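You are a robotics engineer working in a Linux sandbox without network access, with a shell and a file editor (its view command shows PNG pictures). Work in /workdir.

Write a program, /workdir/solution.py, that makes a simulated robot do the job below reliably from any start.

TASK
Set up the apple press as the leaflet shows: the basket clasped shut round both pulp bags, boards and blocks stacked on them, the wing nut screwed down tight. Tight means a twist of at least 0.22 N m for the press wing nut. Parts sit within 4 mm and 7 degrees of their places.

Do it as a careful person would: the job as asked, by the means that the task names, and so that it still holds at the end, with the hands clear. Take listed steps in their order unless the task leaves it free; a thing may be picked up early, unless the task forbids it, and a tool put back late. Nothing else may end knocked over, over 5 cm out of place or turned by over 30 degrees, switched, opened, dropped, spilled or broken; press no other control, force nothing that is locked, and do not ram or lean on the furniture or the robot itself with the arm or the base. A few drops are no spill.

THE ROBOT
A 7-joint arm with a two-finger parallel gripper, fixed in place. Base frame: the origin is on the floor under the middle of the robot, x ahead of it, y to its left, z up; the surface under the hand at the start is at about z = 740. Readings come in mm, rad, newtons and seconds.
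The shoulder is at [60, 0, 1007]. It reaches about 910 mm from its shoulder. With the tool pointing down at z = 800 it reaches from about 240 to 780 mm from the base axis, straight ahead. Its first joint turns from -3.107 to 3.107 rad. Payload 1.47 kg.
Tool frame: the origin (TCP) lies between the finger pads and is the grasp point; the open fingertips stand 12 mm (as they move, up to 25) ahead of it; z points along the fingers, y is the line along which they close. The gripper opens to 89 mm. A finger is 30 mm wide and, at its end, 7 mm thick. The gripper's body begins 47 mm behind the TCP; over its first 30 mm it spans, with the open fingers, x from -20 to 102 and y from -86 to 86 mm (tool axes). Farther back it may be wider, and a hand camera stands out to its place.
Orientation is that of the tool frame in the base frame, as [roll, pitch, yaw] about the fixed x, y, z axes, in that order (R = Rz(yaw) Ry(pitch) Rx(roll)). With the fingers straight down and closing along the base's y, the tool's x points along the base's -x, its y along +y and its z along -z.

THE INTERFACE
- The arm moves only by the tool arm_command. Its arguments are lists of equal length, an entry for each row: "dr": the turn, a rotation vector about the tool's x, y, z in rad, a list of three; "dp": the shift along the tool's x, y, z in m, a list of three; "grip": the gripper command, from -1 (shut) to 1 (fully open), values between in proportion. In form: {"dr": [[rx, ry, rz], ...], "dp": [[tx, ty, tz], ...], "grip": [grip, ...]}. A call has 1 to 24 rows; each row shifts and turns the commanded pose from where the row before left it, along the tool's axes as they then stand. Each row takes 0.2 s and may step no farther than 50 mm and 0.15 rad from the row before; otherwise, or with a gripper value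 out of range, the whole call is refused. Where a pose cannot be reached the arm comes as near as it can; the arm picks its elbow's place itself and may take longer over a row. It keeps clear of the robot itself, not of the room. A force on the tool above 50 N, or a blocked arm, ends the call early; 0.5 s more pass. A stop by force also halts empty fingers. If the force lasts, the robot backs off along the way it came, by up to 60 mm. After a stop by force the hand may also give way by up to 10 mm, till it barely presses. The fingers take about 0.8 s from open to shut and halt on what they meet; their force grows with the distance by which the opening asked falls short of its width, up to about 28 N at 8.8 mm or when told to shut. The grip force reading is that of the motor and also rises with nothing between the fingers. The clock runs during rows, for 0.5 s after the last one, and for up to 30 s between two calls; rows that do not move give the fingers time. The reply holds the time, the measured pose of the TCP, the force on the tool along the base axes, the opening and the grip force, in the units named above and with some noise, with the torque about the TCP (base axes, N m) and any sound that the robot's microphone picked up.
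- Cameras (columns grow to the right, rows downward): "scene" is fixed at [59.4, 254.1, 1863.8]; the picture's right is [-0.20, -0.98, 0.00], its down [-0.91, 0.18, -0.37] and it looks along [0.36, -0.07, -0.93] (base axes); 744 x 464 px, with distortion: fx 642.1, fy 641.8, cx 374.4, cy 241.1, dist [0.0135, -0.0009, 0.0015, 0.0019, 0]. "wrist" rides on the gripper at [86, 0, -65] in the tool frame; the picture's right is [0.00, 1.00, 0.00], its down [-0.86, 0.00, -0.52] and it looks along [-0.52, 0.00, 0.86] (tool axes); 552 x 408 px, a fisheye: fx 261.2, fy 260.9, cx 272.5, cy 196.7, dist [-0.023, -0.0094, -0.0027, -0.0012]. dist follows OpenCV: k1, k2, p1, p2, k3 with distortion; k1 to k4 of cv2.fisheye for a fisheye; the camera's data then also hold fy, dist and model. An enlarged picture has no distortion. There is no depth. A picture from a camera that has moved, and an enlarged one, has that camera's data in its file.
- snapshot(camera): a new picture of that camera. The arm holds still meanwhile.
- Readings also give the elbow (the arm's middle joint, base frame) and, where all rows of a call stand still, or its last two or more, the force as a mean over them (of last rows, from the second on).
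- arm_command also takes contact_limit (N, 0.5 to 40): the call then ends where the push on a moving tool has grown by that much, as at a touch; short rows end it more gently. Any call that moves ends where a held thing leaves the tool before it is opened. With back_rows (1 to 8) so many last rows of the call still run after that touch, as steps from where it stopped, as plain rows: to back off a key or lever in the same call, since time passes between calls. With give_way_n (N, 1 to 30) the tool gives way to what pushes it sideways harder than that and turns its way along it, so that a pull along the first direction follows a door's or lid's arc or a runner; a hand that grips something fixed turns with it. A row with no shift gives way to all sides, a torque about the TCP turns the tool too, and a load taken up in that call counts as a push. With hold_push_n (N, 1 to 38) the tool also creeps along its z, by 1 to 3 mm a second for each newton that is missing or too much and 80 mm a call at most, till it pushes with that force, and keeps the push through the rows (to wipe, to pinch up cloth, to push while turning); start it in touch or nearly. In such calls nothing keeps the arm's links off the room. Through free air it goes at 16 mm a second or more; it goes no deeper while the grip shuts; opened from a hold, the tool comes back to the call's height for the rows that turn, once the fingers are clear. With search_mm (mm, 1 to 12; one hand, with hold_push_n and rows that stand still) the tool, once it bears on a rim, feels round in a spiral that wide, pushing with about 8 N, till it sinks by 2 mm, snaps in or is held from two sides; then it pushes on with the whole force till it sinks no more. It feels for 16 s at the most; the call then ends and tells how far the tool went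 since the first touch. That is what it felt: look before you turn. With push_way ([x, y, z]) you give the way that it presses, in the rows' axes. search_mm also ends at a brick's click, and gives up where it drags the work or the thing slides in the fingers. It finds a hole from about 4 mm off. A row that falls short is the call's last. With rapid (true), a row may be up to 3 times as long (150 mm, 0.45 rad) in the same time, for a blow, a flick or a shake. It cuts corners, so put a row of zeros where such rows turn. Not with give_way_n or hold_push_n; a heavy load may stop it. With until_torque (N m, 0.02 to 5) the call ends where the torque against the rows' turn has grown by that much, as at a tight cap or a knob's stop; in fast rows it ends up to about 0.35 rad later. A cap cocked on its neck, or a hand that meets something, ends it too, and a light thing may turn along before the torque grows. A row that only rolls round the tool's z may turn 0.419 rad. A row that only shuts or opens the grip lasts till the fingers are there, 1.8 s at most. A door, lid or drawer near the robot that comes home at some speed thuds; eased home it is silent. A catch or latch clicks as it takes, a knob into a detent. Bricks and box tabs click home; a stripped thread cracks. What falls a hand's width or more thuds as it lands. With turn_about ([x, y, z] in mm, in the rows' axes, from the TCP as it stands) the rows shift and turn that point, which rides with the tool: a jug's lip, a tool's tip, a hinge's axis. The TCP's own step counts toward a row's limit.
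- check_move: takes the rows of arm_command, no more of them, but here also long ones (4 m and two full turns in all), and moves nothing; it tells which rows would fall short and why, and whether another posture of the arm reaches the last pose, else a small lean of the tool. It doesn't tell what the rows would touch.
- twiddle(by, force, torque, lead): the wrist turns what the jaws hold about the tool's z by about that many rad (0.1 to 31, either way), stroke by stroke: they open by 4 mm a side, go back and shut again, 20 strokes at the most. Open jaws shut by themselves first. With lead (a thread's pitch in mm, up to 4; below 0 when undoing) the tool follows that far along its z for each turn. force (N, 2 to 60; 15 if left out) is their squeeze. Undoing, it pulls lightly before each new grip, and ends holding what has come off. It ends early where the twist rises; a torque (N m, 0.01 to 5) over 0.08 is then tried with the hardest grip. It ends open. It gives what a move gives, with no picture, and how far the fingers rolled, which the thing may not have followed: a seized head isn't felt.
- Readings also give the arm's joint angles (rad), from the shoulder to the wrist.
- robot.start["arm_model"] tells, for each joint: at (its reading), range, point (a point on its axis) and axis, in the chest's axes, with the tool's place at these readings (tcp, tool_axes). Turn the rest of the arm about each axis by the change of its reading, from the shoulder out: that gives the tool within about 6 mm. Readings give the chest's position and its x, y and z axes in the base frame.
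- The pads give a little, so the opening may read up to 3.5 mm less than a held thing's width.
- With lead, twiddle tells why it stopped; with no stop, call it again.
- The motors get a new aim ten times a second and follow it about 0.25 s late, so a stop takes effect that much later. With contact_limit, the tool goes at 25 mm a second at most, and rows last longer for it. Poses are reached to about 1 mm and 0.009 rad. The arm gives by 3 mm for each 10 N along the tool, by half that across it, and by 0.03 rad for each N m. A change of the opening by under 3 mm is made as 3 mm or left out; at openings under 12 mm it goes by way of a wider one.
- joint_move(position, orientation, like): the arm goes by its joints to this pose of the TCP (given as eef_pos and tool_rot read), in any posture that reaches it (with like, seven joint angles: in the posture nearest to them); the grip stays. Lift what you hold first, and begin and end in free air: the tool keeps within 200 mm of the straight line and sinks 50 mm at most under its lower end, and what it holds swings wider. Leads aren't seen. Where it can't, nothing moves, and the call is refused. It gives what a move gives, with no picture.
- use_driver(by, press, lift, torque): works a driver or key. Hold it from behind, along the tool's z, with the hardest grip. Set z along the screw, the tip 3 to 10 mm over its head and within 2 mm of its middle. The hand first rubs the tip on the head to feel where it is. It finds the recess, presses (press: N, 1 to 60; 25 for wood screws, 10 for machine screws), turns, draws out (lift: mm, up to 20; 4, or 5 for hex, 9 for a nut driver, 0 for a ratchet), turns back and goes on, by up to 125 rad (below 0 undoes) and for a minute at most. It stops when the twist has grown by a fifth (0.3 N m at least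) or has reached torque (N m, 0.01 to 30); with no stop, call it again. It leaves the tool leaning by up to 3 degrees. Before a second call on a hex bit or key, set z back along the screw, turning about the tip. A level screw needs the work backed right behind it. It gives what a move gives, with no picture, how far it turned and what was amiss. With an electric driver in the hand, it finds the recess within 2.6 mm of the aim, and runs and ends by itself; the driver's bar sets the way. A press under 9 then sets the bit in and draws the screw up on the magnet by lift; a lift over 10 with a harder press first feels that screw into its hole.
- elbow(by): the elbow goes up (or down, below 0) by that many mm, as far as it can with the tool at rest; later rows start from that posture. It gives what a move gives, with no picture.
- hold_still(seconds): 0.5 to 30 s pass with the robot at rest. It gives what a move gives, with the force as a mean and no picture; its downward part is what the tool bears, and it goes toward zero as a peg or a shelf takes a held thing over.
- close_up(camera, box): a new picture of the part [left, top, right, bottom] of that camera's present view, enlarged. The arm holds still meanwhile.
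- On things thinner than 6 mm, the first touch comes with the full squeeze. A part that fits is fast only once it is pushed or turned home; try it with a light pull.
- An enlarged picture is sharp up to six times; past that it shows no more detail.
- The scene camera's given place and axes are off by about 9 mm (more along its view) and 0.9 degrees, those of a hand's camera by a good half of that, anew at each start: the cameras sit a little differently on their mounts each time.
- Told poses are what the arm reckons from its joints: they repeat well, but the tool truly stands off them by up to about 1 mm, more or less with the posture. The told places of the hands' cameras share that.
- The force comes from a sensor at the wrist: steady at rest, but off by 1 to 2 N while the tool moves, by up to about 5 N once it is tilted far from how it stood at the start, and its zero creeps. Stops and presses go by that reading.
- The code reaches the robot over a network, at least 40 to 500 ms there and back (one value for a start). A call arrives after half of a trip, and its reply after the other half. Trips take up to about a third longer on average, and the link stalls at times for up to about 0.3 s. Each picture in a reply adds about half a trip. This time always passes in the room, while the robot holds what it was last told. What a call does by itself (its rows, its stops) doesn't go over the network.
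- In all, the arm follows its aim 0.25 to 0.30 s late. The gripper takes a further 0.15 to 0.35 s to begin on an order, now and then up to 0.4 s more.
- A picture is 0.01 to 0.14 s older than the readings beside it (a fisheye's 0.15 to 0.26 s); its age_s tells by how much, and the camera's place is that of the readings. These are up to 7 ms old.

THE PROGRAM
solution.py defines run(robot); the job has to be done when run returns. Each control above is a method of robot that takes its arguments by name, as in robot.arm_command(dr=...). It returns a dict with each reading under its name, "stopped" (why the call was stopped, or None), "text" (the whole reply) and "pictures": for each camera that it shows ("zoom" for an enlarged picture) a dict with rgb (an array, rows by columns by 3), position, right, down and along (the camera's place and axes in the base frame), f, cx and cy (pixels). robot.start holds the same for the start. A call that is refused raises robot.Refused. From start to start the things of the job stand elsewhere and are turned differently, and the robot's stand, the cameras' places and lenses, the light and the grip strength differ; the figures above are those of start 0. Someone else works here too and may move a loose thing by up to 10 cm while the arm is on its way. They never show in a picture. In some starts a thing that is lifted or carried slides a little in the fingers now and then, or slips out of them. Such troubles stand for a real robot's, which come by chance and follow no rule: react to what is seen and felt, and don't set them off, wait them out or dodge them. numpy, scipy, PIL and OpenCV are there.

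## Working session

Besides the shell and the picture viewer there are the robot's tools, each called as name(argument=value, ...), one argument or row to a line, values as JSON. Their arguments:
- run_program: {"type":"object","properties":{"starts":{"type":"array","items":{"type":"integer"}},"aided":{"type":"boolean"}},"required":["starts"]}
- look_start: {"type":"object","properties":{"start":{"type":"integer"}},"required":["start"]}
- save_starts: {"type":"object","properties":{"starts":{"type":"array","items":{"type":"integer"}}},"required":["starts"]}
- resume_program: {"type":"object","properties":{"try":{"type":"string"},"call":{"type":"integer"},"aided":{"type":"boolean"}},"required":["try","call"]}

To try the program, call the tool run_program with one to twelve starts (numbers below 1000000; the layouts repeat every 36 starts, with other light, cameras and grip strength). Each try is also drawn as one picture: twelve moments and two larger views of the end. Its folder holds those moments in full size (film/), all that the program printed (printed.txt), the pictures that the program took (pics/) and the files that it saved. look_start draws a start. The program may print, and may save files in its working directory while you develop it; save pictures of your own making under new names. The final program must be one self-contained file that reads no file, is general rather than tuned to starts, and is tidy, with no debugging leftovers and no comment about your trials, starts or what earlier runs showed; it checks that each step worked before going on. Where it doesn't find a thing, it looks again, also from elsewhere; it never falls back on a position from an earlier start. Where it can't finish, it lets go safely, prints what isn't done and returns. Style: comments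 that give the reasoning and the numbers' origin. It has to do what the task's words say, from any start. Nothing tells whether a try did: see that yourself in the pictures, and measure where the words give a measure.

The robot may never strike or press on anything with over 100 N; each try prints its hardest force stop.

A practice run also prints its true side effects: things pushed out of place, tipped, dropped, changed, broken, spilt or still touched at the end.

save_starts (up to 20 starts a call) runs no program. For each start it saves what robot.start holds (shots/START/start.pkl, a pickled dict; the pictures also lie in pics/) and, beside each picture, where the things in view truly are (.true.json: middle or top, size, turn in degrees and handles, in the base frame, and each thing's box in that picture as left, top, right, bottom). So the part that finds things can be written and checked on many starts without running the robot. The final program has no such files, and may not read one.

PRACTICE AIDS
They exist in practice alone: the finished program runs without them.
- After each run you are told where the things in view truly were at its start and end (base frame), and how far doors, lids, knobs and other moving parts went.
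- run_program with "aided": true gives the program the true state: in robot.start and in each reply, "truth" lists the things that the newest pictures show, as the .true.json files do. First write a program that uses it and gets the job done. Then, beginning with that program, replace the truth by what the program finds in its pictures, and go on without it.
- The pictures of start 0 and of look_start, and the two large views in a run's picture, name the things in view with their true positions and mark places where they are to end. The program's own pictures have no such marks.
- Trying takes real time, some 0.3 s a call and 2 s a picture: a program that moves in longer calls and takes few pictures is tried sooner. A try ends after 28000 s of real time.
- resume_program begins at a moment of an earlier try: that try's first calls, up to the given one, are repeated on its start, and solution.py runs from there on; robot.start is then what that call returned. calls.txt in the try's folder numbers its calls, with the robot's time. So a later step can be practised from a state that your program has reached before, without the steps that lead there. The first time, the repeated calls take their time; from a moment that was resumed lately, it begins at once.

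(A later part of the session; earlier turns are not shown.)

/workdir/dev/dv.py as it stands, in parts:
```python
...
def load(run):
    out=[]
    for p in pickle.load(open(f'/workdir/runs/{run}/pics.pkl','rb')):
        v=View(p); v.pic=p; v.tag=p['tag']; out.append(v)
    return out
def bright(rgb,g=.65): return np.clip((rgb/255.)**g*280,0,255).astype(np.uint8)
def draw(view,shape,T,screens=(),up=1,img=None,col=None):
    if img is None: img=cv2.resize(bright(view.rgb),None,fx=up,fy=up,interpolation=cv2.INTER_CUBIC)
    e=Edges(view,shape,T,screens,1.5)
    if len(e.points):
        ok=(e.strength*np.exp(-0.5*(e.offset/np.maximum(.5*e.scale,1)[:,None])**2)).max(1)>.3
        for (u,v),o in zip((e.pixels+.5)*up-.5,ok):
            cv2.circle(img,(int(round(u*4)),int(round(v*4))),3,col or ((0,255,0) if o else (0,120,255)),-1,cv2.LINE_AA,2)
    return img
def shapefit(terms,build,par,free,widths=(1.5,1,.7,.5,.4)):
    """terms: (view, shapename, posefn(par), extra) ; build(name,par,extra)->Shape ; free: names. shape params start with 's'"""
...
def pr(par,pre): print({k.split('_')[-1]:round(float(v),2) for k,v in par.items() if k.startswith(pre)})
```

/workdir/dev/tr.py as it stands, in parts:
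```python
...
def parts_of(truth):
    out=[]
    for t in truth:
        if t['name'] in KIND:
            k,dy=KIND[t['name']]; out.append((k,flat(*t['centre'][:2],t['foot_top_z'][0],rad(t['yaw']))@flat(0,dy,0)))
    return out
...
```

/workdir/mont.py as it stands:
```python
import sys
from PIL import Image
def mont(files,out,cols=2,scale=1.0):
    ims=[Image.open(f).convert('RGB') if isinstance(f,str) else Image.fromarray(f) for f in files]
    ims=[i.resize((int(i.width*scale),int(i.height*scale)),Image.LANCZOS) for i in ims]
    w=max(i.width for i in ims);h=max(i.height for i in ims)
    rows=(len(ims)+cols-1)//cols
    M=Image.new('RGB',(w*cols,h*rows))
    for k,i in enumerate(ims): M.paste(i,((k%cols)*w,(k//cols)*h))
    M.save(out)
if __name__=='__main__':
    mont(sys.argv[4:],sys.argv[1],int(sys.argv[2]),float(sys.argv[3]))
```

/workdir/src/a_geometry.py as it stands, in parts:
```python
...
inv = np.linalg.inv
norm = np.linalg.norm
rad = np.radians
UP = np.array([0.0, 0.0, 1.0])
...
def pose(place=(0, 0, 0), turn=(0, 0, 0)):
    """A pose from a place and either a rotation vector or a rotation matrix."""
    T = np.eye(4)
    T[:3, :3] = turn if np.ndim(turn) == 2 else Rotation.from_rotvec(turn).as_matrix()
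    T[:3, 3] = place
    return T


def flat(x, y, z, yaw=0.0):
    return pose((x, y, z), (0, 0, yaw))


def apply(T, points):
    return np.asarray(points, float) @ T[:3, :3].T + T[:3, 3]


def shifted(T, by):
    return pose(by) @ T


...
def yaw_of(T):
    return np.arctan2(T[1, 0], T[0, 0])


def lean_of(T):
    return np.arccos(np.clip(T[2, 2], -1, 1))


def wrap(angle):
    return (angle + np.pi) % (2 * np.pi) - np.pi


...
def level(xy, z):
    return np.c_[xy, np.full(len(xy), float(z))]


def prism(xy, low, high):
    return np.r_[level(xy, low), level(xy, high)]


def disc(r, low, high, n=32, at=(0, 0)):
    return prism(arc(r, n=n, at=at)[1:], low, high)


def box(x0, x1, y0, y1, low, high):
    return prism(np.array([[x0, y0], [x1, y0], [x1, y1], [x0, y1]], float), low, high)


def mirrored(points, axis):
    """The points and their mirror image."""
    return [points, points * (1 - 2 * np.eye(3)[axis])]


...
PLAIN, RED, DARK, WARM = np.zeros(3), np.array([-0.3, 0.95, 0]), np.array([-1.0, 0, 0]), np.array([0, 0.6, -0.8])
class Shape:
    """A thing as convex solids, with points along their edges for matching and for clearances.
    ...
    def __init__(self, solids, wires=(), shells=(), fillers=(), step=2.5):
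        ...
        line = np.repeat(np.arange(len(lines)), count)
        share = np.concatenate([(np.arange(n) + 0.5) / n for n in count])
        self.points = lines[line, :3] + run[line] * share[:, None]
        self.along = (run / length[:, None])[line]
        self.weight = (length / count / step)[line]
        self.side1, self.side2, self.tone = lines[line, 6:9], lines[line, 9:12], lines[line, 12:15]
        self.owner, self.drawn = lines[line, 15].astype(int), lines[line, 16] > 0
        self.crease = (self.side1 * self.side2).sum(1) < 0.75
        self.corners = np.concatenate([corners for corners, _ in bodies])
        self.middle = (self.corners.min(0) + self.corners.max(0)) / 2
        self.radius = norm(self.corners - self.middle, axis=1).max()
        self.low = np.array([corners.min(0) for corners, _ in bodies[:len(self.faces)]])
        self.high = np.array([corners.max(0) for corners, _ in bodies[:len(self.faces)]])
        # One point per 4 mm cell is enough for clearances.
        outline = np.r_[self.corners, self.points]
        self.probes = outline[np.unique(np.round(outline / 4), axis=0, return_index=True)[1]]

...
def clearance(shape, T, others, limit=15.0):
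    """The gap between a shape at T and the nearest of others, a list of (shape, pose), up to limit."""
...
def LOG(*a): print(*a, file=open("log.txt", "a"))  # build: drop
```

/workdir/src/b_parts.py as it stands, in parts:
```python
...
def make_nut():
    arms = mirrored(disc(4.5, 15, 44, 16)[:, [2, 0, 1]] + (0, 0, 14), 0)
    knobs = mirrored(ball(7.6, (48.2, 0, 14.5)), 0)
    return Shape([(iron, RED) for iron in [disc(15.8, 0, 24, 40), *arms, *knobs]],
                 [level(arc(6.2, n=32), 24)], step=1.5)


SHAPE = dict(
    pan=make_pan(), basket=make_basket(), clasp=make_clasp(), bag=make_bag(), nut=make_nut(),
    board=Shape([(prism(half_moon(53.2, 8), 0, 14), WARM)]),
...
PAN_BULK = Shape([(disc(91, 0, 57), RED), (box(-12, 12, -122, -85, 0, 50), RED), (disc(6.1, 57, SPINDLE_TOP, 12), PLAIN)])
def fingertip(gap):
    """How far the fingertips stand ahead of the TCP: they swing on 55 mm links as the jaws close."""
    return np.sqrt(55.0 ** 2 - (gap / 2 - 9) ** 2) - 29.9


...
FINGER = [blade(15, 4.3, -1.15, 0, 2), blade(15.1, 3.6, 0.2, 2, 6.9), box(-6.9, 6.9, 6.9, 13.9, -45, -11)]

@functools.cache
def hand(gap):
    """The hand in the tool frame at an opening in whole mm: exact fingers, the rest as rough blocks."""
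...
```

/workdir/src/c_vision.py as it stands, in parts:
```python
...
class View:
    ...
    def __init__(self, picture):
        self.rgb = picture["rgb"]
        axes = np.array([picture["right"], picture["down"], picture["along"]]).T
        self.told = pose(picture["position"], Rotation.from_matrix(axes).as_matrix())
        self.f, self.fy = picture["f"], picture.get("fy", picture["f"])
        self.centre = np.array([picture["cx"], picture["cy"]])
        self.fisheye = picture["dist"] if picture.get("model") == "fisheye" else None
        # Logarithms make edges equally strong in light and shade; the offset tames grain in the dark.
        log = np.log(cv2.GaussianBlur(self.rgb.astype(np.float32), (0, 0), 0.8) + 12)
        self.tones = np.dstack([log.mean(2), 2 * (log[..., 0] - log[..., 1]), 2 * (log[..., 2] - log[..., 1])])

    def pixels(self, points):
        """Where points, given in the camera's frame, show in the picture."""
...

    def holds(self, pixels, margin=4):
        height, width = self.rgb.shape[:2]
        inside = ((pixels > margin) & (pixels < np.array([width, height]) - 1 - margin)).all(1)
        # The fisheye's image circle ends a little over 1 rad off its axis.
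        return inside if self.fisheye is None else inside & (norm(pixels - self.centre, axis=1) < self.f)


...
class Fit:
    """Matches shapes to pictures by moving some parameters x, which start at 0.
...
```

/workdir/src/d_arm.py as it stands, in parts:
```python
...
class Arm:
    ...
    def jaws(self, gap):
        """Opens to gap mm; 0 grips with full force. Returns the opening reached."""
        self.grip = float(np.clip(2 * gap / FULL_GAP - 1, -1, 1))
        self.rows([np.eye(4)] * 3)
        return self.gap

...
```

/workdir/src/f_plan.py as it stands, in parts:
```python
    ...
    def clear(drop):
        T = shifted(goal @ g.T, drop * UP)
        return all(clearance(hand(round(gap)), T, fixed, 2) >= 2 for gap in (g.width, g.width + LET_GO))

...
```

View /workdir/tmp/a.png

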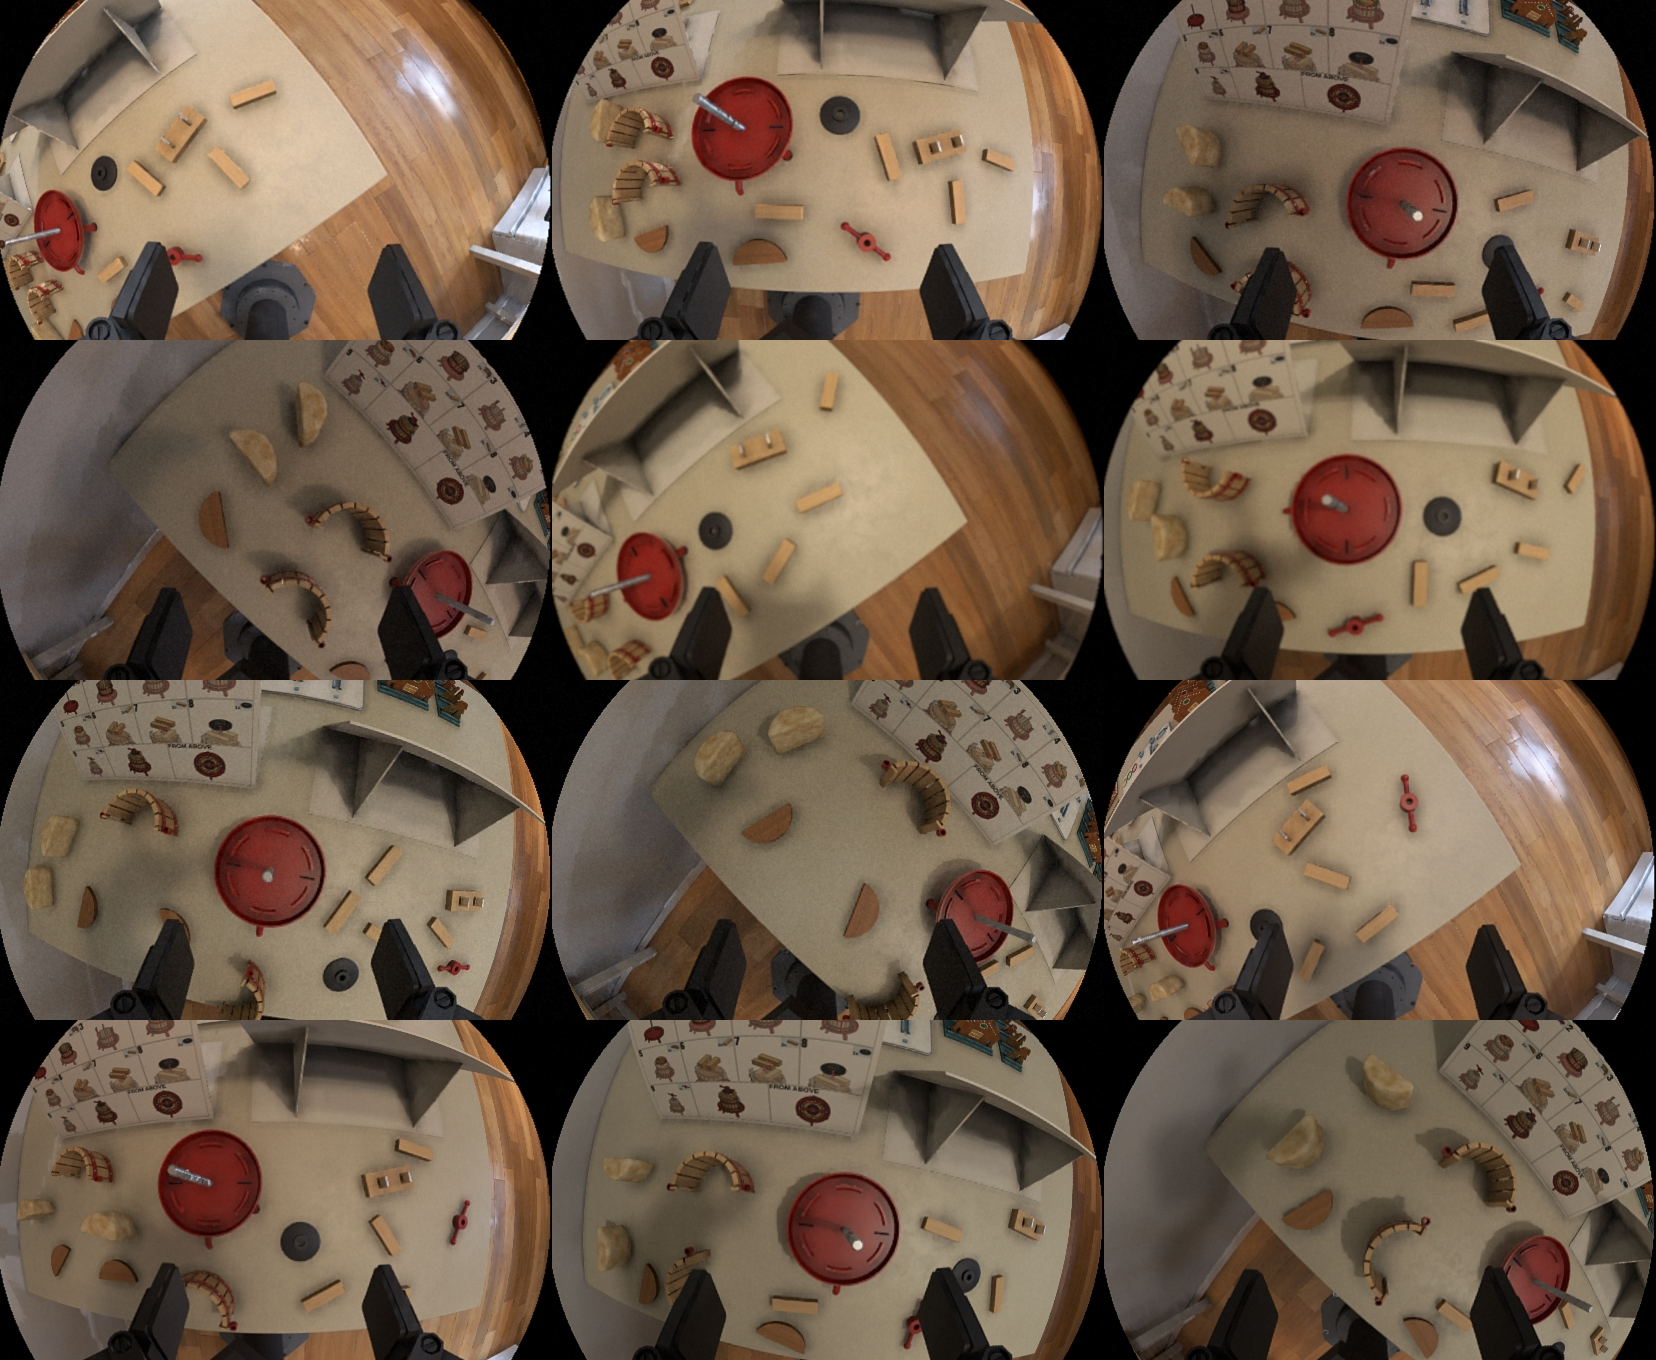

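```bash
cd /workdir/dev; cat >> dv.py <<'E'
def survey_of(s):
    par=pickle.load(open('/workdir/tmp/par.pkl','rb')); x=np.array([par[f'c{s}_{i}'] for i in range(6)])+[0,0,1.4,0,0,0]
    V=load(f'008_start{s}')
    for v in V: v.T=v.told@pose(x[:3],x[3:]*.005)
    return V,pickle.load(open(f'/workdir/runs/008_start{s}/truth.pkl','rb'))
E
cat > m12.py <<'E'
from dv import *
from tr import parts_of,SHAPE,HEIGHT
import collections
st=collections.defaultdict(list); ims=[]
for s in (1,3,5,8,11,13,16,18):
    V,tr=survey_of(s)
    for v in V[:4]:
        az=np.arctan2(v.T[1,3],v.T[0,3]-60); g=np.array([[60+r*np.cos(az+a),r*np.sin(az+a),740] for r in range(330,650,8) for a in np.linspace(-.5,.5,50)])
        px=v.pixels(apply(inv(v.T),g)); px=px[v.holds(px)].round().astype(int); t=v.tones-np.median(v.tones[px[:,1],px[:,0]],0)
        for k,T in parts_of(tr):
            p=dict(basket=(10,57.5,94),bag=(0,30,88),board=(0,28,14),block=(0,0,20),plate=(25,0,5),nut=(0,11,24),pan=(0,-40,42),clasp=(0,0,50))[k]
            u=v.pixels(apply(inv(v.T)@T,[p]))
            if v.holds(u)[0] and u[0,1]<235 and abs(u[0,0]-272)<200: st[k].append(t[int(u[0,1]+.5),int(u[0,0]+.5)])
        if s in(1,3,8) and v in V[1:3]: ims.append(np.clip(np.dstack([(t[...,1]-t[...,2])*300,t[...,1]*150,-t[...,0]*150]),0,255).astype(np.uint8)[:340])
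for k,a in st.items():
    a=np.array(a); f=np.c_[a[:,0],a[:,1],a[:,1]-a[:,2]]; print(k,len(a),'lum',np.percentile(f[:,0],[3,50,97]).round(2).tolist(),'red',np.percentile(f[:,1],[3,50,97]).round(2).tolist(),'warm',np.percentile(f[:,2],[3,50,97]).round(2).tolist())
mont(ims,'../tmp/a.png',3)
V,tr=survey_of(5)
def rect(v,z,x0=450,y0=1000,n=700,m=900):
    X,Y=np.meshgrid(np.arange(n)+x0-250,y0-np.arange(m)); px=v.pixels(apply(inv(v.T),np.c_[X.ravel(),Y.ravel(),np.full(X.size,z)]))
    return cv2.remap(bright(v.rgb),px.reshape(m,n,2).astype(np.float32),None,cv2.INTER_LINEAR)
mont([rect(V[2],742),rect(V[2],1005)],'../tmp/b.png',2)
E
python m12.py 2>&1 | sed -E 's/(\.[0-9]{2})[0-9]+/\1/g'
```

```text
block 37 lum [-0.12, 0.08, 0.37] red [-0.17, 0.23, 0.3] warm [-0.12, 0.52, 0.67]
clasp 26 lum [-0.07, 0.28, 0.4] red [-0.2, -0.06, 0.11] warm [-0.58, -0.26, 0.12]
plate 8 lum [-1.13, -0.78, -0.6] red [-0.19, -0.11, -0.01] warm [-0.59, -0.38, -0.24]
pan 12 lum [-0.82, -0.41, -0.17] red [0.84, 1.21, 1.73] warm [0.68, 1.1, 1.67]
basket 26 lum [-0.35, -0.06, 0.18] red [0.09, 0.25, 0.29] warm [0.22, 0.57, 0.67]
bag 23 lum [-0.12, 0.08, 0.47] red [-0.18, 0.11, 0.16] warm [-0.15, 0.37, 0.45]
board 15 lum [-0.63, -0.4, 0.04] red [0.17, 0.48, 0.53] warm [0.32, 0.9, 1.05]
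nut 4 lum [-0.46, -0.29, -0.15] red [0.68, 0.89, 1.32] warm [0.4, 0.81, 1.05]
```

View /workdir/tmp/a.png

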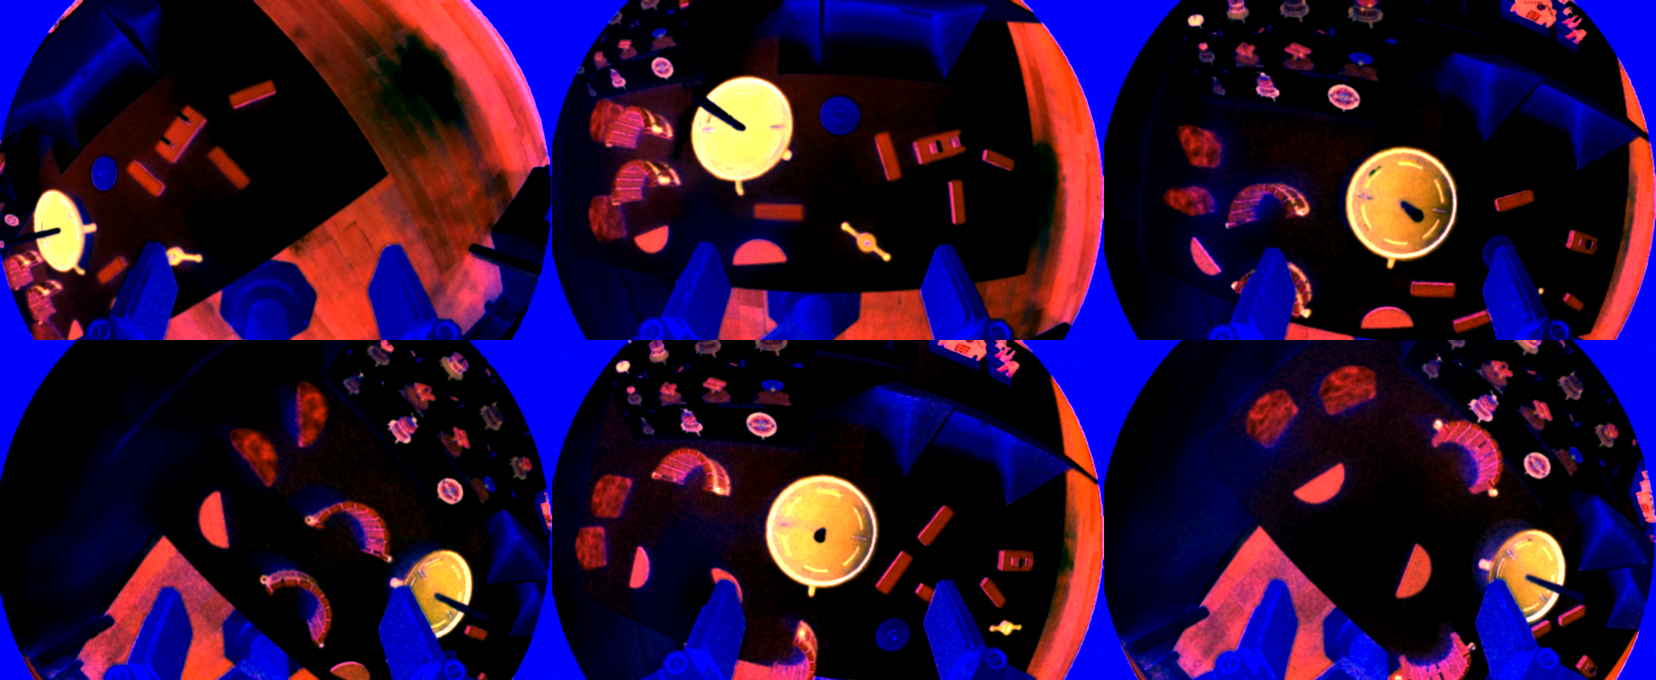

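View /workdir/tmp/b.png

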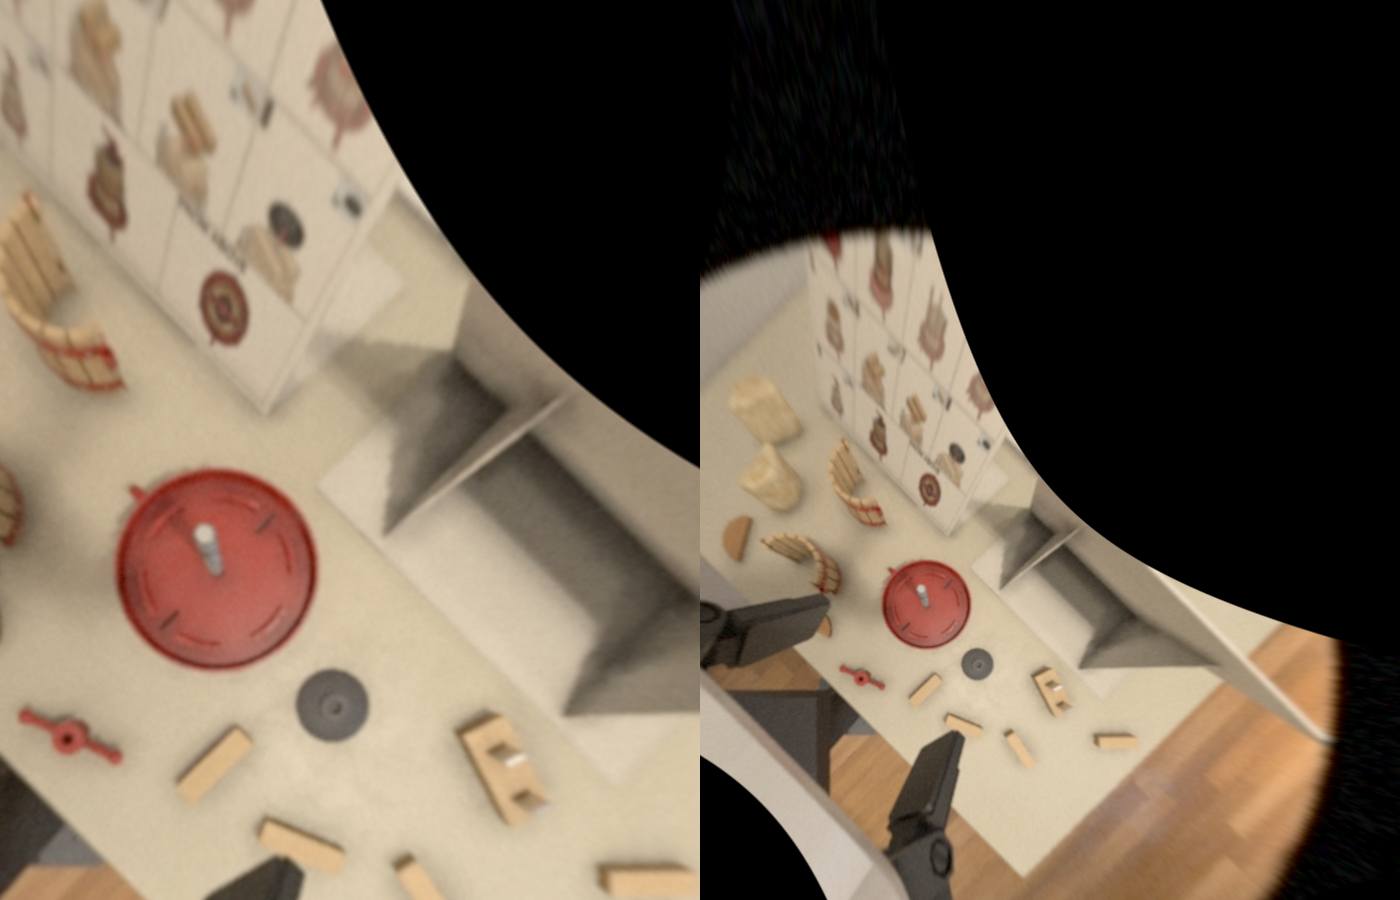

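```bash
cd /workdir/dev; cat > m13.py <<'E'
from dv import *
def build(n,p,e):
    g=lambda k:p['sst_'+k]
    side=lambda yz,x0,x1:prism(np.array(yz,float),x0,x1)[:,[2,0,1]]
    board=side([(0,g('t')),(g('d'),g('h')),(g('d')+2.6,g('h')-1.5),(3.5,g('t'))],-g('w'),g('w'))
    gus=side([(3.5,g('t')),(g('gf'),g('t')),(3.5+g('gh')*g('d')/g('h'),g('gh'))],g('gx')-1,g('gx')+1)
    return Shape([(c,PLAIN) for c in [board,box(-g('w'),g('w'),0,g('b'),0,g('t')),*mirrored(gus,0)]],step=6)
par={'sst_'+k:v for k,v in dict(t=2,d=153,h=265,w=210,gf=180,gh=212,gx=126,b=193).items()}
ST=build('st',par,None); terms=[]
V,tr=survey_of(5)
# front edge of the overhanging stand's plate and the leaflet's lower edge, read off the rectified picture
a,b=np.array([200+319,1000-483]),np.array([200+614,1000-781]); m=(a+b)/2; y=np.arctan2(*(a-b)[::-1])
T1=flat(*m,740,y)@flat(0,-193,0); T2=flat(200+267,1000-414,740,y+np.pi)@flat(-210,0,0)
for i,T0 in enumerate((T1,T2)):
    f=Fit([(v,ST,lambda x,v=v:inv(v.T)@T0@flat(x[0],x[1],0,rad(x[2])),()) for v in V],[5,5,1],14); print(f.x,f.support,T0[:3,3],np.degrees(yaw_of(T0)))
    ks=[f'p{i}_{k}' for k in range(3)]; par.update(zip(ks,f.x))
    terms+=[(v,'st',lambda p,v=v,ks=ks,T0=T0:inv(v.T)@T0@flat(p[ks[0]],p[ks[1]],0,rad(p[ks[2]])),None) for v in V]
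par=shapefit(terms,build,par,list(par),widths=(6,4,3,2,1.5,1)); pr(par,'sst')
n=len(V); ims=[]
for j in (1,2,8):
    im=None
    for v,_,pf,_ in (terms[j],terms[n+j]): im=draw(v,build('st',par,None),pf(par),img=im)
    ims.append(im)
mont(ims,'../tmp/a.png',3)
E
python m13.py
```

```text
[-0.3  3.   0.2] 0.37763734168820046 [803.7 503.8 740. ] 134.71014186821145
[ 1.6  1.7 -1.1] 0.44920123647480864 [319.3 735.2 740. ] -45.28985813178855
median miss 0.943
{'t': 1.6, 'd': 149.23, 'h': 263.03, 'w': 210.42, 'gf': 182.7, 'gh': 209.62, 'gx': 126.8, 'b': 194.77}
```

View /workdir/tmp/a.png

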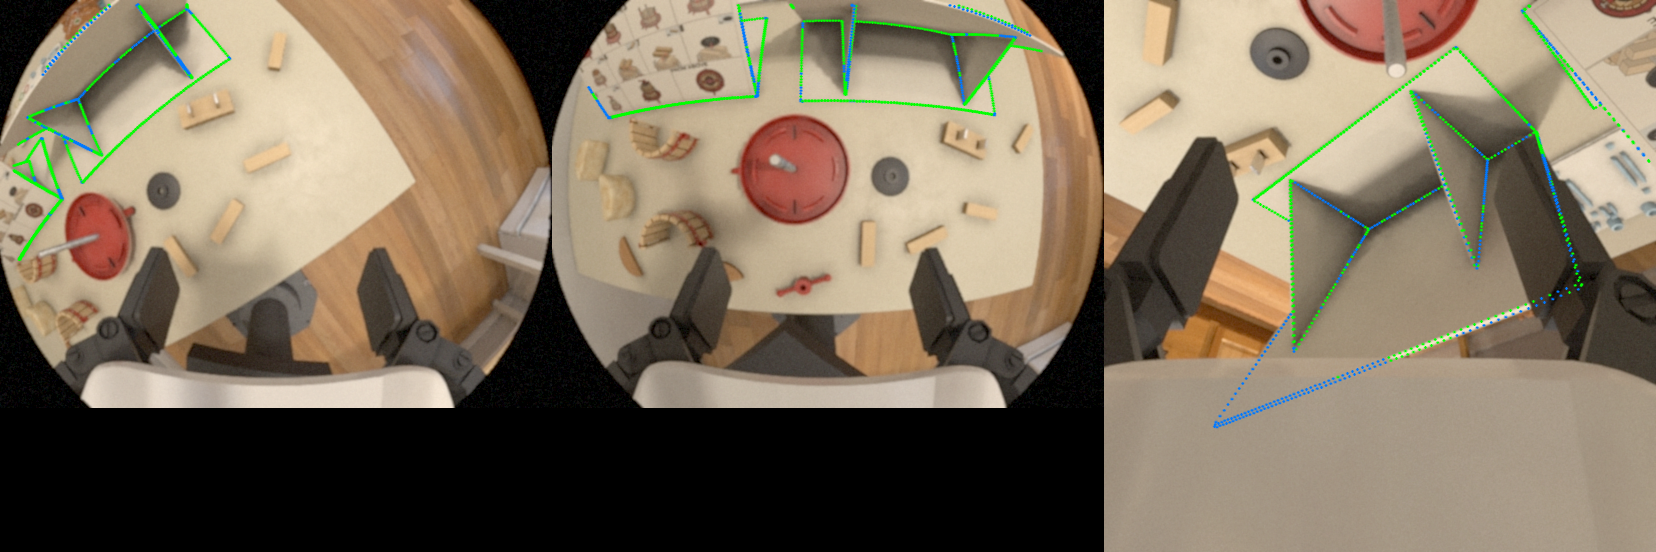

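```bash
cd /workdir/src; python - <<'E'
p='b_parts.py'; s=open(p).read()
s=s.replace('''SHAPE = dict(''','''def upright(yz, x0, x1):
    return prism(np.array(yz, float), x0, x1)[:, [2, 0, 1]]


def make_stand():
    """A leaflet's stand: a board that leans back by 30 degrees over a foot plate, on two gussets."""
    board = upright([(0, 2), (150, 264), (152.6, 262.5), (3.5, 2)], -210, 210)
    gussets = mirrored(upright([(3.5, 2), (183, 2), (123, 210)], 126, 128), 0)
    return Shape([(card, PLAIN) for card in [board, box(-210, 210, 0, 194, 0, 2), *gussets]], step=6)


SHAPE = dict(''').replace("nut=make_nut(),","nut=make_nut(), stand=make_stand(),")
a=s.index('@functools.cache\ndef hand')
s=s[:a]+'''def jaws(gap):
    """Corners of the fingers' layers, and of rough blocks for their links and the palm, in the tool frame."""
    tip = np.array([0, gap / 2, fingertip(gap)])
    links = np.r_[box(-15, 15, 4, 24, -48, -30) + tip, box(-15, 15, 8, 34, -50, -47),
                  box(-7, 7, 30, 48.5, -76, -68) + tip]
    return ([side for layer in FINGER for side in mirrored(layer + tip, 1)],
            [*mirrored(links, 1), box(-22, 25, -50, 50, -125, -47)])


@functools.cache
def hand(gap):
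    """The whole hand with camera and wrist, at an opening in whole mm."""
    fingers, palm = jaws(gap)
    behind = [box(20, 105, -16, 16, -95, -47), box(-56, -30, -25, 25, -118, -78), disc(50, -290, -125, 12)]
    return Shape([(layer, DARK) for layer in fingers], fillers=palm + behind, step=3.0)
'''
open(p,'w').write(s)
p='c_vision.py'; s=open(p).read()
s=s.replace('''        # Logarithms''','''        self.covered = np.zeros(self.rgb.shape[:2], np.uint8)
        # Logarithms''')
s=s.replace('''        # The fisheye's image circle ends a little over 1 rad off its axis.
        return inside if self.fisheye is None else inside & (norm(pixels - self.centre, axis=1) < self.f)
''','''        if self.fisheye is not None:
            # The fisheye's image circle ends a little over 1 rad off its axis.
            inside &= norm(pixels - self.centre, axis=1) < self.f
        column, row = pixels[inside].astype(int).T
        inside[inside] = self.covered[row, column] == 0
        return inside

    def silhouette(self, solids, T):
        """A mask of convex solids, given by their corners, at T in the camera's frame."""
        mask = np.zeros(self.rgb.shape[:2], np.uint8)
        shares = np.linspace(0, 1, 2 if self.fisheye is None else 6)[:, None, None, None]
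        for corners in solids:
            # Straight edges bend in the fisheye, so points between the corners count too.
            points = apply(T, (shares * corners[:, None] + (1 - shares) * corners).reshape(-1, 3))
            pixels = self.pixels(points[points[:, 2] > 5]).clip(-4000, 4000)
            if len(pixels):
                cv2.fillConvexPoly(mask, cv2.convexHull(np.round(pixels).astype(np.int32)), 1)
        return mask
''').replace("    def holds(self, pixels, margin=4):\n","    def holds(self, pixels, margin=4):\n        \"\"\"Which pixels lie in the picture and are not covered by the hand.\"\"\"\n")
open(p,'w').write(s)
p='a_geometry.py'; s=open(p).read()
s=s.replace("        self.corners = np.concatenate(","        self.solids = [corners for corners, _ in bodies]\n        self.corners = np.concatenate(").replace("np.concatenate([corners for corners, _ in bodies])","np.concatenate(self.solids)")
open(p,'w').write(s)
E
cat > e_find.py <<'E'
from d_arm import *  # build: drop


# ---------------------------------------------------------------- finding things

WOOD, IRON, BLACK, STEEL = range(4)
MATERIAL = dict(pan=IRON, basket=WOOD, bag=WOOD, holder=WOOD, board=WOOD, nut=IRON, plate=BLACK, block=WOOD, clasp=STEEL)
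CELL = 2.5


class Thing:
    def __init__(self, kind, T):
        self.kind, self.shape, self.T = kind, SHAPE[kind], T

    @property
    def middle(self):
        return apply(self.T, self.shape.middle)

    @property
    def bulk(self):
        return PAN_BULK if self.kind == "pan" else self.shape, self.T


def ramp(value, none, full):
    return np.clip((value - none) / (full - none), 0, 1)


def materials(view, table):
    """Per pixel, how far it looks like each material, judged against the table's own colour in that view."""
    around = np.mgrid[-180:181:10, -180:181:10].reshape(2, -1).T + view.T[:2, 3]
    pixels = view.pixels(apply(inv(view.T), level(around[norm(around, axis=1) > 300], table)))
    column, row = pixels[view.holds(pixels)].astype(int).T
    light, red, blue = np.moveaxis(view.tones - np.median(view.tones[row, column], axis=0), 2, 0)
    # In these units bags are 0.4 warmer than the table and wood 0.5 to 1; red paint is 0.8 redder or
    # more and the boards 0.5; the plate is 0.8 darker and, unlike a shadow, 0.35 cooler.
    warm, iron = red - blue, ramp(red, 0.55, 0.8)
    cool = ramp(warm, -0.08, -0.22)
    return np.dstack([ramp(warm, 0.12, 0.3) * (1 - iron), iron, ramp(light, -0.3, -0.55) * cool,
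                      np.maximum(cool, ramp(light, 0.2, 0.35) * (warm < 0.15)) * (light > -0.4)]).astype(np.float32)


def footprint(shape, rest):
    """A resting shape seen from above on a grid round its middle, and the mean height of its top."""
    middle = apply(rest, shape.middle)
    half = int(np.abs(apply(rest, shape.corners) - middle)[:, :2].max() * 1.42 / CELL) + 5
    grid = np.mgrid[-half:half + 1, -half:half + 1].reshape(2, -1).T * CELL + middle[:2]
    top = np.zeros(len(grid))
    for height in np.arange(1, apply(rest, shape.corners)[:, 2].max(), 2.0):
        points = apply(inv(rest), level(grid, height))
        for faces in shape.faces:
            top[(points @ faces[:, :3].T + faces[:, 3]).max(1) < 0] = height + 1
    return (top > 0).reshape(2 * half + 1, -1).astype(np.float32), np.median(top[top > 0])


class Chart:
    """What several views agree to lie over each cell of a patch of the table, at any height."""

    def __init__(self, views, table, low, high):
        self.views, self.table, self.low = views, table, np.array(low, float)
        self.size = tuple(((np.array(high) - low) / CELL).astype(int))
        self.grid = np.indices(self.size).reshape(2, -1).T * CELL + self.low
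        self.maps, self.layers = [materials(view, table) for view in views], {}

    def layer(self, height):
        """The materials at that height over the table; steep, near views count most, since they see tops."""
        height = 5 * round(height / 5)
        if height not in self.layers:
            total, weights = 0, 1e-3
            for view, seen in zip(self.views, self.maps):
                points = level(self.grid, self.table + height)
                pixels = view.pixels(apply(inv(view.T), points))
                steep = (view.T[2, 3] - points[:, 2]) / norm(points - view.T[:3, 3], axis=1)
                weight = (view.holds(pixels) * steep ** 6).reshape(*self.size, 1).astype(np.float32)
                total = total + weight * cv2.remap(seen, pixels.reshape(*self.size, 2).astype(np.float32), None, cv2.INTER_LINEAR)
                weights = weights + weight
            self.layers[height] = total / weights
        return self.layers[height]

    def candidates(self, kind, rest, count):
        """The best (score, pose) pairs for a kind of thing: its material inside its outline, and not round it."""
        shape = PAN_BULK if kind == "pan" else SHAPE[kind]
        inside, height = footprint(shape, shifted(rest, -apply(rest, shape.corners)[:, 2].min() * UP))
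        ring = cv2.dilate(inside, cv2.getStructuringElement(cv2.MORPH_ELLIPSE, (7, 7))) - inside
        core = inside * (cv2.distanceTransform(inside.astype(np.uint8), cv2.DIST_L2, 3) < 6)
        pattern = 0.5 * inside / inside.sum() + 0.5 * core / core.sum() - ring / ring.sum()
        layer = self.layer(apply(rest, shape.corners)[:, 2].min() + height)[..., MATERIAL[kind]].copy()
        yaws, centre = np.arange(0, 360, 10), (len(pattern) // 2,) * 2
        scores = np.array([cv2.filter2D(layer, -1, cv2.warpAffine(pattern, cv2.getRotationMatrix2D(centre, yaw, 1), pattern.shape),
                                        borderType=cv2.BORDER_CONSTANT) for yaw in yaws.tolist()])
        best, found = scores.max(0), []
        peaks = np.argwhere((best == cv2.dilate(best, np.ones((9, 9)))) & (best > 0.25))
        for i, j in sorted(peaks.tolist(), key=lambda peak: -best[peak[0], peak[1]])[:count]:
            turned = flat(0, 0, self.table, rad(yaws[scores[:, i, j].argmax()])) @ rest
            place = self.low + CELL * np.array([i, j]) - apply(turned, shape.middle)[:2]
            found.append((best[i, j], shifted(turned, (*place, 0))))
        return found


def nudged(T, pivot, shift, turn):
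    """T turned about a pivot and shifted, both in the frame that T is given in."""
    return pose(pivot + shift, turn) @ shifted(T, -pivot)


def settle(views, shape, T, others=(), slide=4.0, twist=5.0):
    """Fits a thing that rests on a level support, within about slide mm and twist degrees: (pose, Fit)."""
    pivot = apply(T, shape.middle)

    def moved(x):
        return nudged(T, pivot, (x[0], x[1], 0), (0, 0, rad(x[2])))

    terms = [(view, shape, lambda x, view=view: inv(view.T) @ moved(x), [(other, inv(view.T) @ U) for other, U in others])
             for view in views]
    fit = Fit(terms, [slide, slide, twist], 2.5 * max(slide, rad(twist) * shape.radius / 2))
    return moved(fit.x), fit


def steepest(views, place, count):
    """The views that show a place most nearly from above."""
    showing = [view for view in views if view.holds(view.pixels(apply(inv(view.T), [place])))[0]]
    return sorted(showing, key=lambda view: norm(view.T[:2, 3] - place[:2]))[:count]


def pick_out(chart, kind, rests, count, known):
    """Up to count things of a kind whose colour and edges both match and that lie clear of the known ones."""
    shape, rated = SHAPE[kind], []
    for rest in rests:
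        for score, T in chart.candidates(kind, rest, count + 6):
            views = steepest(chart.views, apply(T, shape.middle), 3)
            if views and clearance(shape, T, [thing.bulk for thing in known]) > -8:
                T, fit = settle(views, shape, T, [thing.bulk for thing in known])
                rated.append((score * fit.support, score, fit.support, T))
    found = []
    for rating, score, support, T in sorted(rated, key=lambda entry: -entry[0]):
        if clearance(shape, T, [thing.bulk for thing in known + found]) > -3:
            LOG("  found" if len(found) < count and rating > 0.15 else "  passed", kind, apply(T, shape.middle), f"{np.degrees(yaw_of(T)):.0f} lean {np.degrees(lean_of(T)):.0f} {score:.2f} x {support:.2f} = {rating:.2f}")  # build: drop
            if len(found) < count and rating > 0.15:
                found.append(Thing(kind, T))
    return found
E
cd ../dev; cat > t4.py <<'E'
from dv import *
from e_find import *
import e_find
from tr import parts_of
CAM=pose((86.3,0,-65),Rotation.from_matrix(np.array([[0,1,0],[-0.8558,0,-0.5172],[-0.5172,0,0.8558]]).T).as_matrix())
def prep(s):
    V,tr=survey_of(s)
    for v in V:
        f,p=jaws(v.pic['gap']); v.covered=cv2.dilate(v.silhouette(f+p,inv(CAM@inv(v.told)@v.T)),np.ones((7,7)))
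    return V,tr
if __name__=='__main__':
  for s in map(int,sys.argv[1:]):
    V,tr=prep(s); tp=parts_of(tr); out=[]
    if s==1: mont([(bright(v.rgb,.5)*(1-.5*v.covered[...,None]*np.array([1,0,1]))).astype(np.uint8) for v in (V[1],V[9],V[10])],'../tmp/a.png',3)
    e_find.LOG=lambda *a:out.append(a)
    t0=time.time(); ch=Chart(V[:4],740,(-150,-600),(950,950)); known=[]
    for k,n in dict(pan=1,basket=2,bag=2,holder=1,board=2,nut=1,plate=1,block=4).items():
        out.clear(); f=pick_out(ch,k,[np.eye(4)],n,known); known+=f
        e=[min([(norm(t.middle-apply(T,t.shape.middle)),np.degrees(wrap(yaw_of(t.T)-yaw_of(T)))) for k2,T in tp if k2==k] or [(0,0)]) for t in f]
        print(s if k=='pan' else '',k,' '.join(f'{a:.0f}/{b:.0f}' for a,b in e),'|',' '.join(('' if 'found' in o[0] else '-')+o[3].split(' ',3)[3].replace(' ','').replace('0.','.') for o in out[:n+1]),end=';')
    print(round(time.time()-t0))
E
export OMP_NUM_THREADS=1 OPENBLAS_NUM_THREADS=1; python t4.py 1 3 5 8 11 13 16 18
```

```text
1 pan 2/47 | .74x.47=.35; basket  | -.26x.44=.12; bag 6/-7 266/167 | .57x.45=.26 .62x.38=.24 -.71x.29=.21; holder 0/0 | .67x.44=.29 -.65x.32=.21; board 1/-0 380/92 | .77x.70=.54 .53x.38=.20 -.51x.37=.19; nut 2/1 | .72x.70=.50; plate 1/-31 | .77x.56=.43 -.36x.34=.12; block 2/-1 1/0 527/-35 186/-98 | .60x.57=.34 .46x.68=.31 .54x.36=.19 .47x.33=.16 -.46x.30=.14;6
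3 pan 1/-0 | .80x.50=.39; basket 1/-2 | .35x.52=.18 -.31x.46=.14; bag 1130/-51 2/0 | .51x.63=.32 .58x.48=.28 -.61x.34=.20; holder 0/0 | .67x.82=.55 -.62x.36=.22; board 1/-1 1/1 | .63x.81=.51 .69x.74=.51 -.64x.50=.32; nut 1/180 | .69x.72=.50 -.42x.30=.12; plate 1/-159 | .83x.59=.49 -.33x.34=.11; block 1/-1 0/-180 1/180 291/-67 | .67x.77=.51 .59x.77=.45 .55x.78=.43 .56x.44=.24 -.60x.40=.24;7
5 pan 2/-1 | .73x.41=.30; basket 1/0 | .43x.45=.19 -.32x.41=.13 -.25x.31=.08; bag 0/0 0/0 | .80x.30=.24 .56x.34=.19 -.63x.28=.18; holder 0/0 | .56x.33=.19 -.60x.29=.17; board 3/3 5/-3 | .64x.56=.36 .64x.53=.34 -.55x.42=.23; nut 4/180 | .60x.64=.38 -.39x.29=.11; plate 1/-166 | .72x.51=.37 -.48x.29=.14; block 2/-0 3/-178 3/179 658/-100 | .58x.75=.43 .52x.64=.33 .48x.69=.33 .58x.27=.16 -.48x.29=.14;7
8 pan 1/0 | .79x.51=.40; basket  | ; bag 345/-135 1078/42 | .62x.33=.21 .61x.30=.19 -.57x.31=.18; holder 0/0 | .64x.81=.52 -.57x.48=.27; board 2/-1 399/-137 | .67x.79=.53 .61x.48=.29 -.61x.38=.23; nut 2/-0 | .79x.75=.59; plate 3/70 | .81x.68=.55 -.28x.37=.10; block 2/-0 3/180 1/180 500/163 | .71x.80=.57 .54x.80=.43 .48x.82=.40 .48x.42=.20 -.48x.31=.15;6
11 pan 1/0 | .75x.53=.39; basket 2/-0 | .34x.51=.17 -.32x.46=.15 -.30x.42=.12; bag 1/-1 288/158 | .71x.50=.35 .64x.34=.22 -.65x.33=.22; holder 0/0 | .67x.38=.25 -.56x.36=.20; board 2/-1 571/-177 | .71x.69=.49 .59x.44=.26 -.60x.42=.25; nut 2/-180 | .50x.69=.34 -.31x.46=.14; plate 2/16 | .82x.63=.51 -.46x.32=.15; block 1/-1 1/180 414/151 517/151 | .58x.78=.45 .54x.78=.42 .53x.48=.25 .50x.33=.17 -.49x.25=.12;7
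13 pan 1/-0 | .76x.51=.39; basket 1/1 | .37x.56=.21 -.29x.49=.15 -.30x.39=.11; bag 1/-0 1/0 | .53x.56=.30 .52x.53=.28 -.63x.26=.17; holder 0/0 | .57x.80=.45 -.62x.32=.20; board 1/-1 2/0 | .72x.76=.55 .61x.78=.47 -.60x.47=.28; nut 4/0 | .56x.70=.39 -.39x.22=.09; plate 2/14 | .83x.57=.47 -.31x.35=.11; block 1/180 3/180 2/-179 2/-179 | .70x.79=.56 .65x.81=.53 .67x.74=.50 .55x.81=.44 -.55x.44=.24;7
16 pan 2/0 | .78x.50=.39; basket 1/-1 | .34x.49=.17 -.26x.40=.11 -.26x.22=.06; bag 1/1 2/-1 | .72x.48=.35 .56x.52=.29 -.63x.27=.17; holder 0/0 | .61x.75=.46 -.61x.33=.20; board 2/-0 1/0 | .68x.79=.54 .70x.76=.53 -.59x.44=.26; nut 1/0 | .76x.74=.57 -.38x.41=.15; plate 0/68 | .66x.69=.46 -.51x.29=.14; block 1/0 1/0 1/1 211/78 | .78x.83=.65 .72x.80=.58 .66x.80=.53 .58x.41=.24 -.51x.35=.18;7
18 pan 1/1 | .79x.47=.37; basket  | -.29x.45=.13; bag 297/104 275/135 | .78x.32=.25 .62x.30=.18 -.50x.32=.16; holder 0/0 | .59x.45=.26 -.54x.36=.20; board 286/43 387/-12 | .62x.54=.33 .64x.47=.30 -.65x.38=.25; nut 3/180 | .72x.70=.50; plate 3/-19 | .75x.56=.42 -.38x.29=.11; block 4/-0 129/35 326/99 | .73x.72=.52 .48x.51=.24 .50x.45=.23 -.53x.22=.12 -.52x.21=.11;6
```

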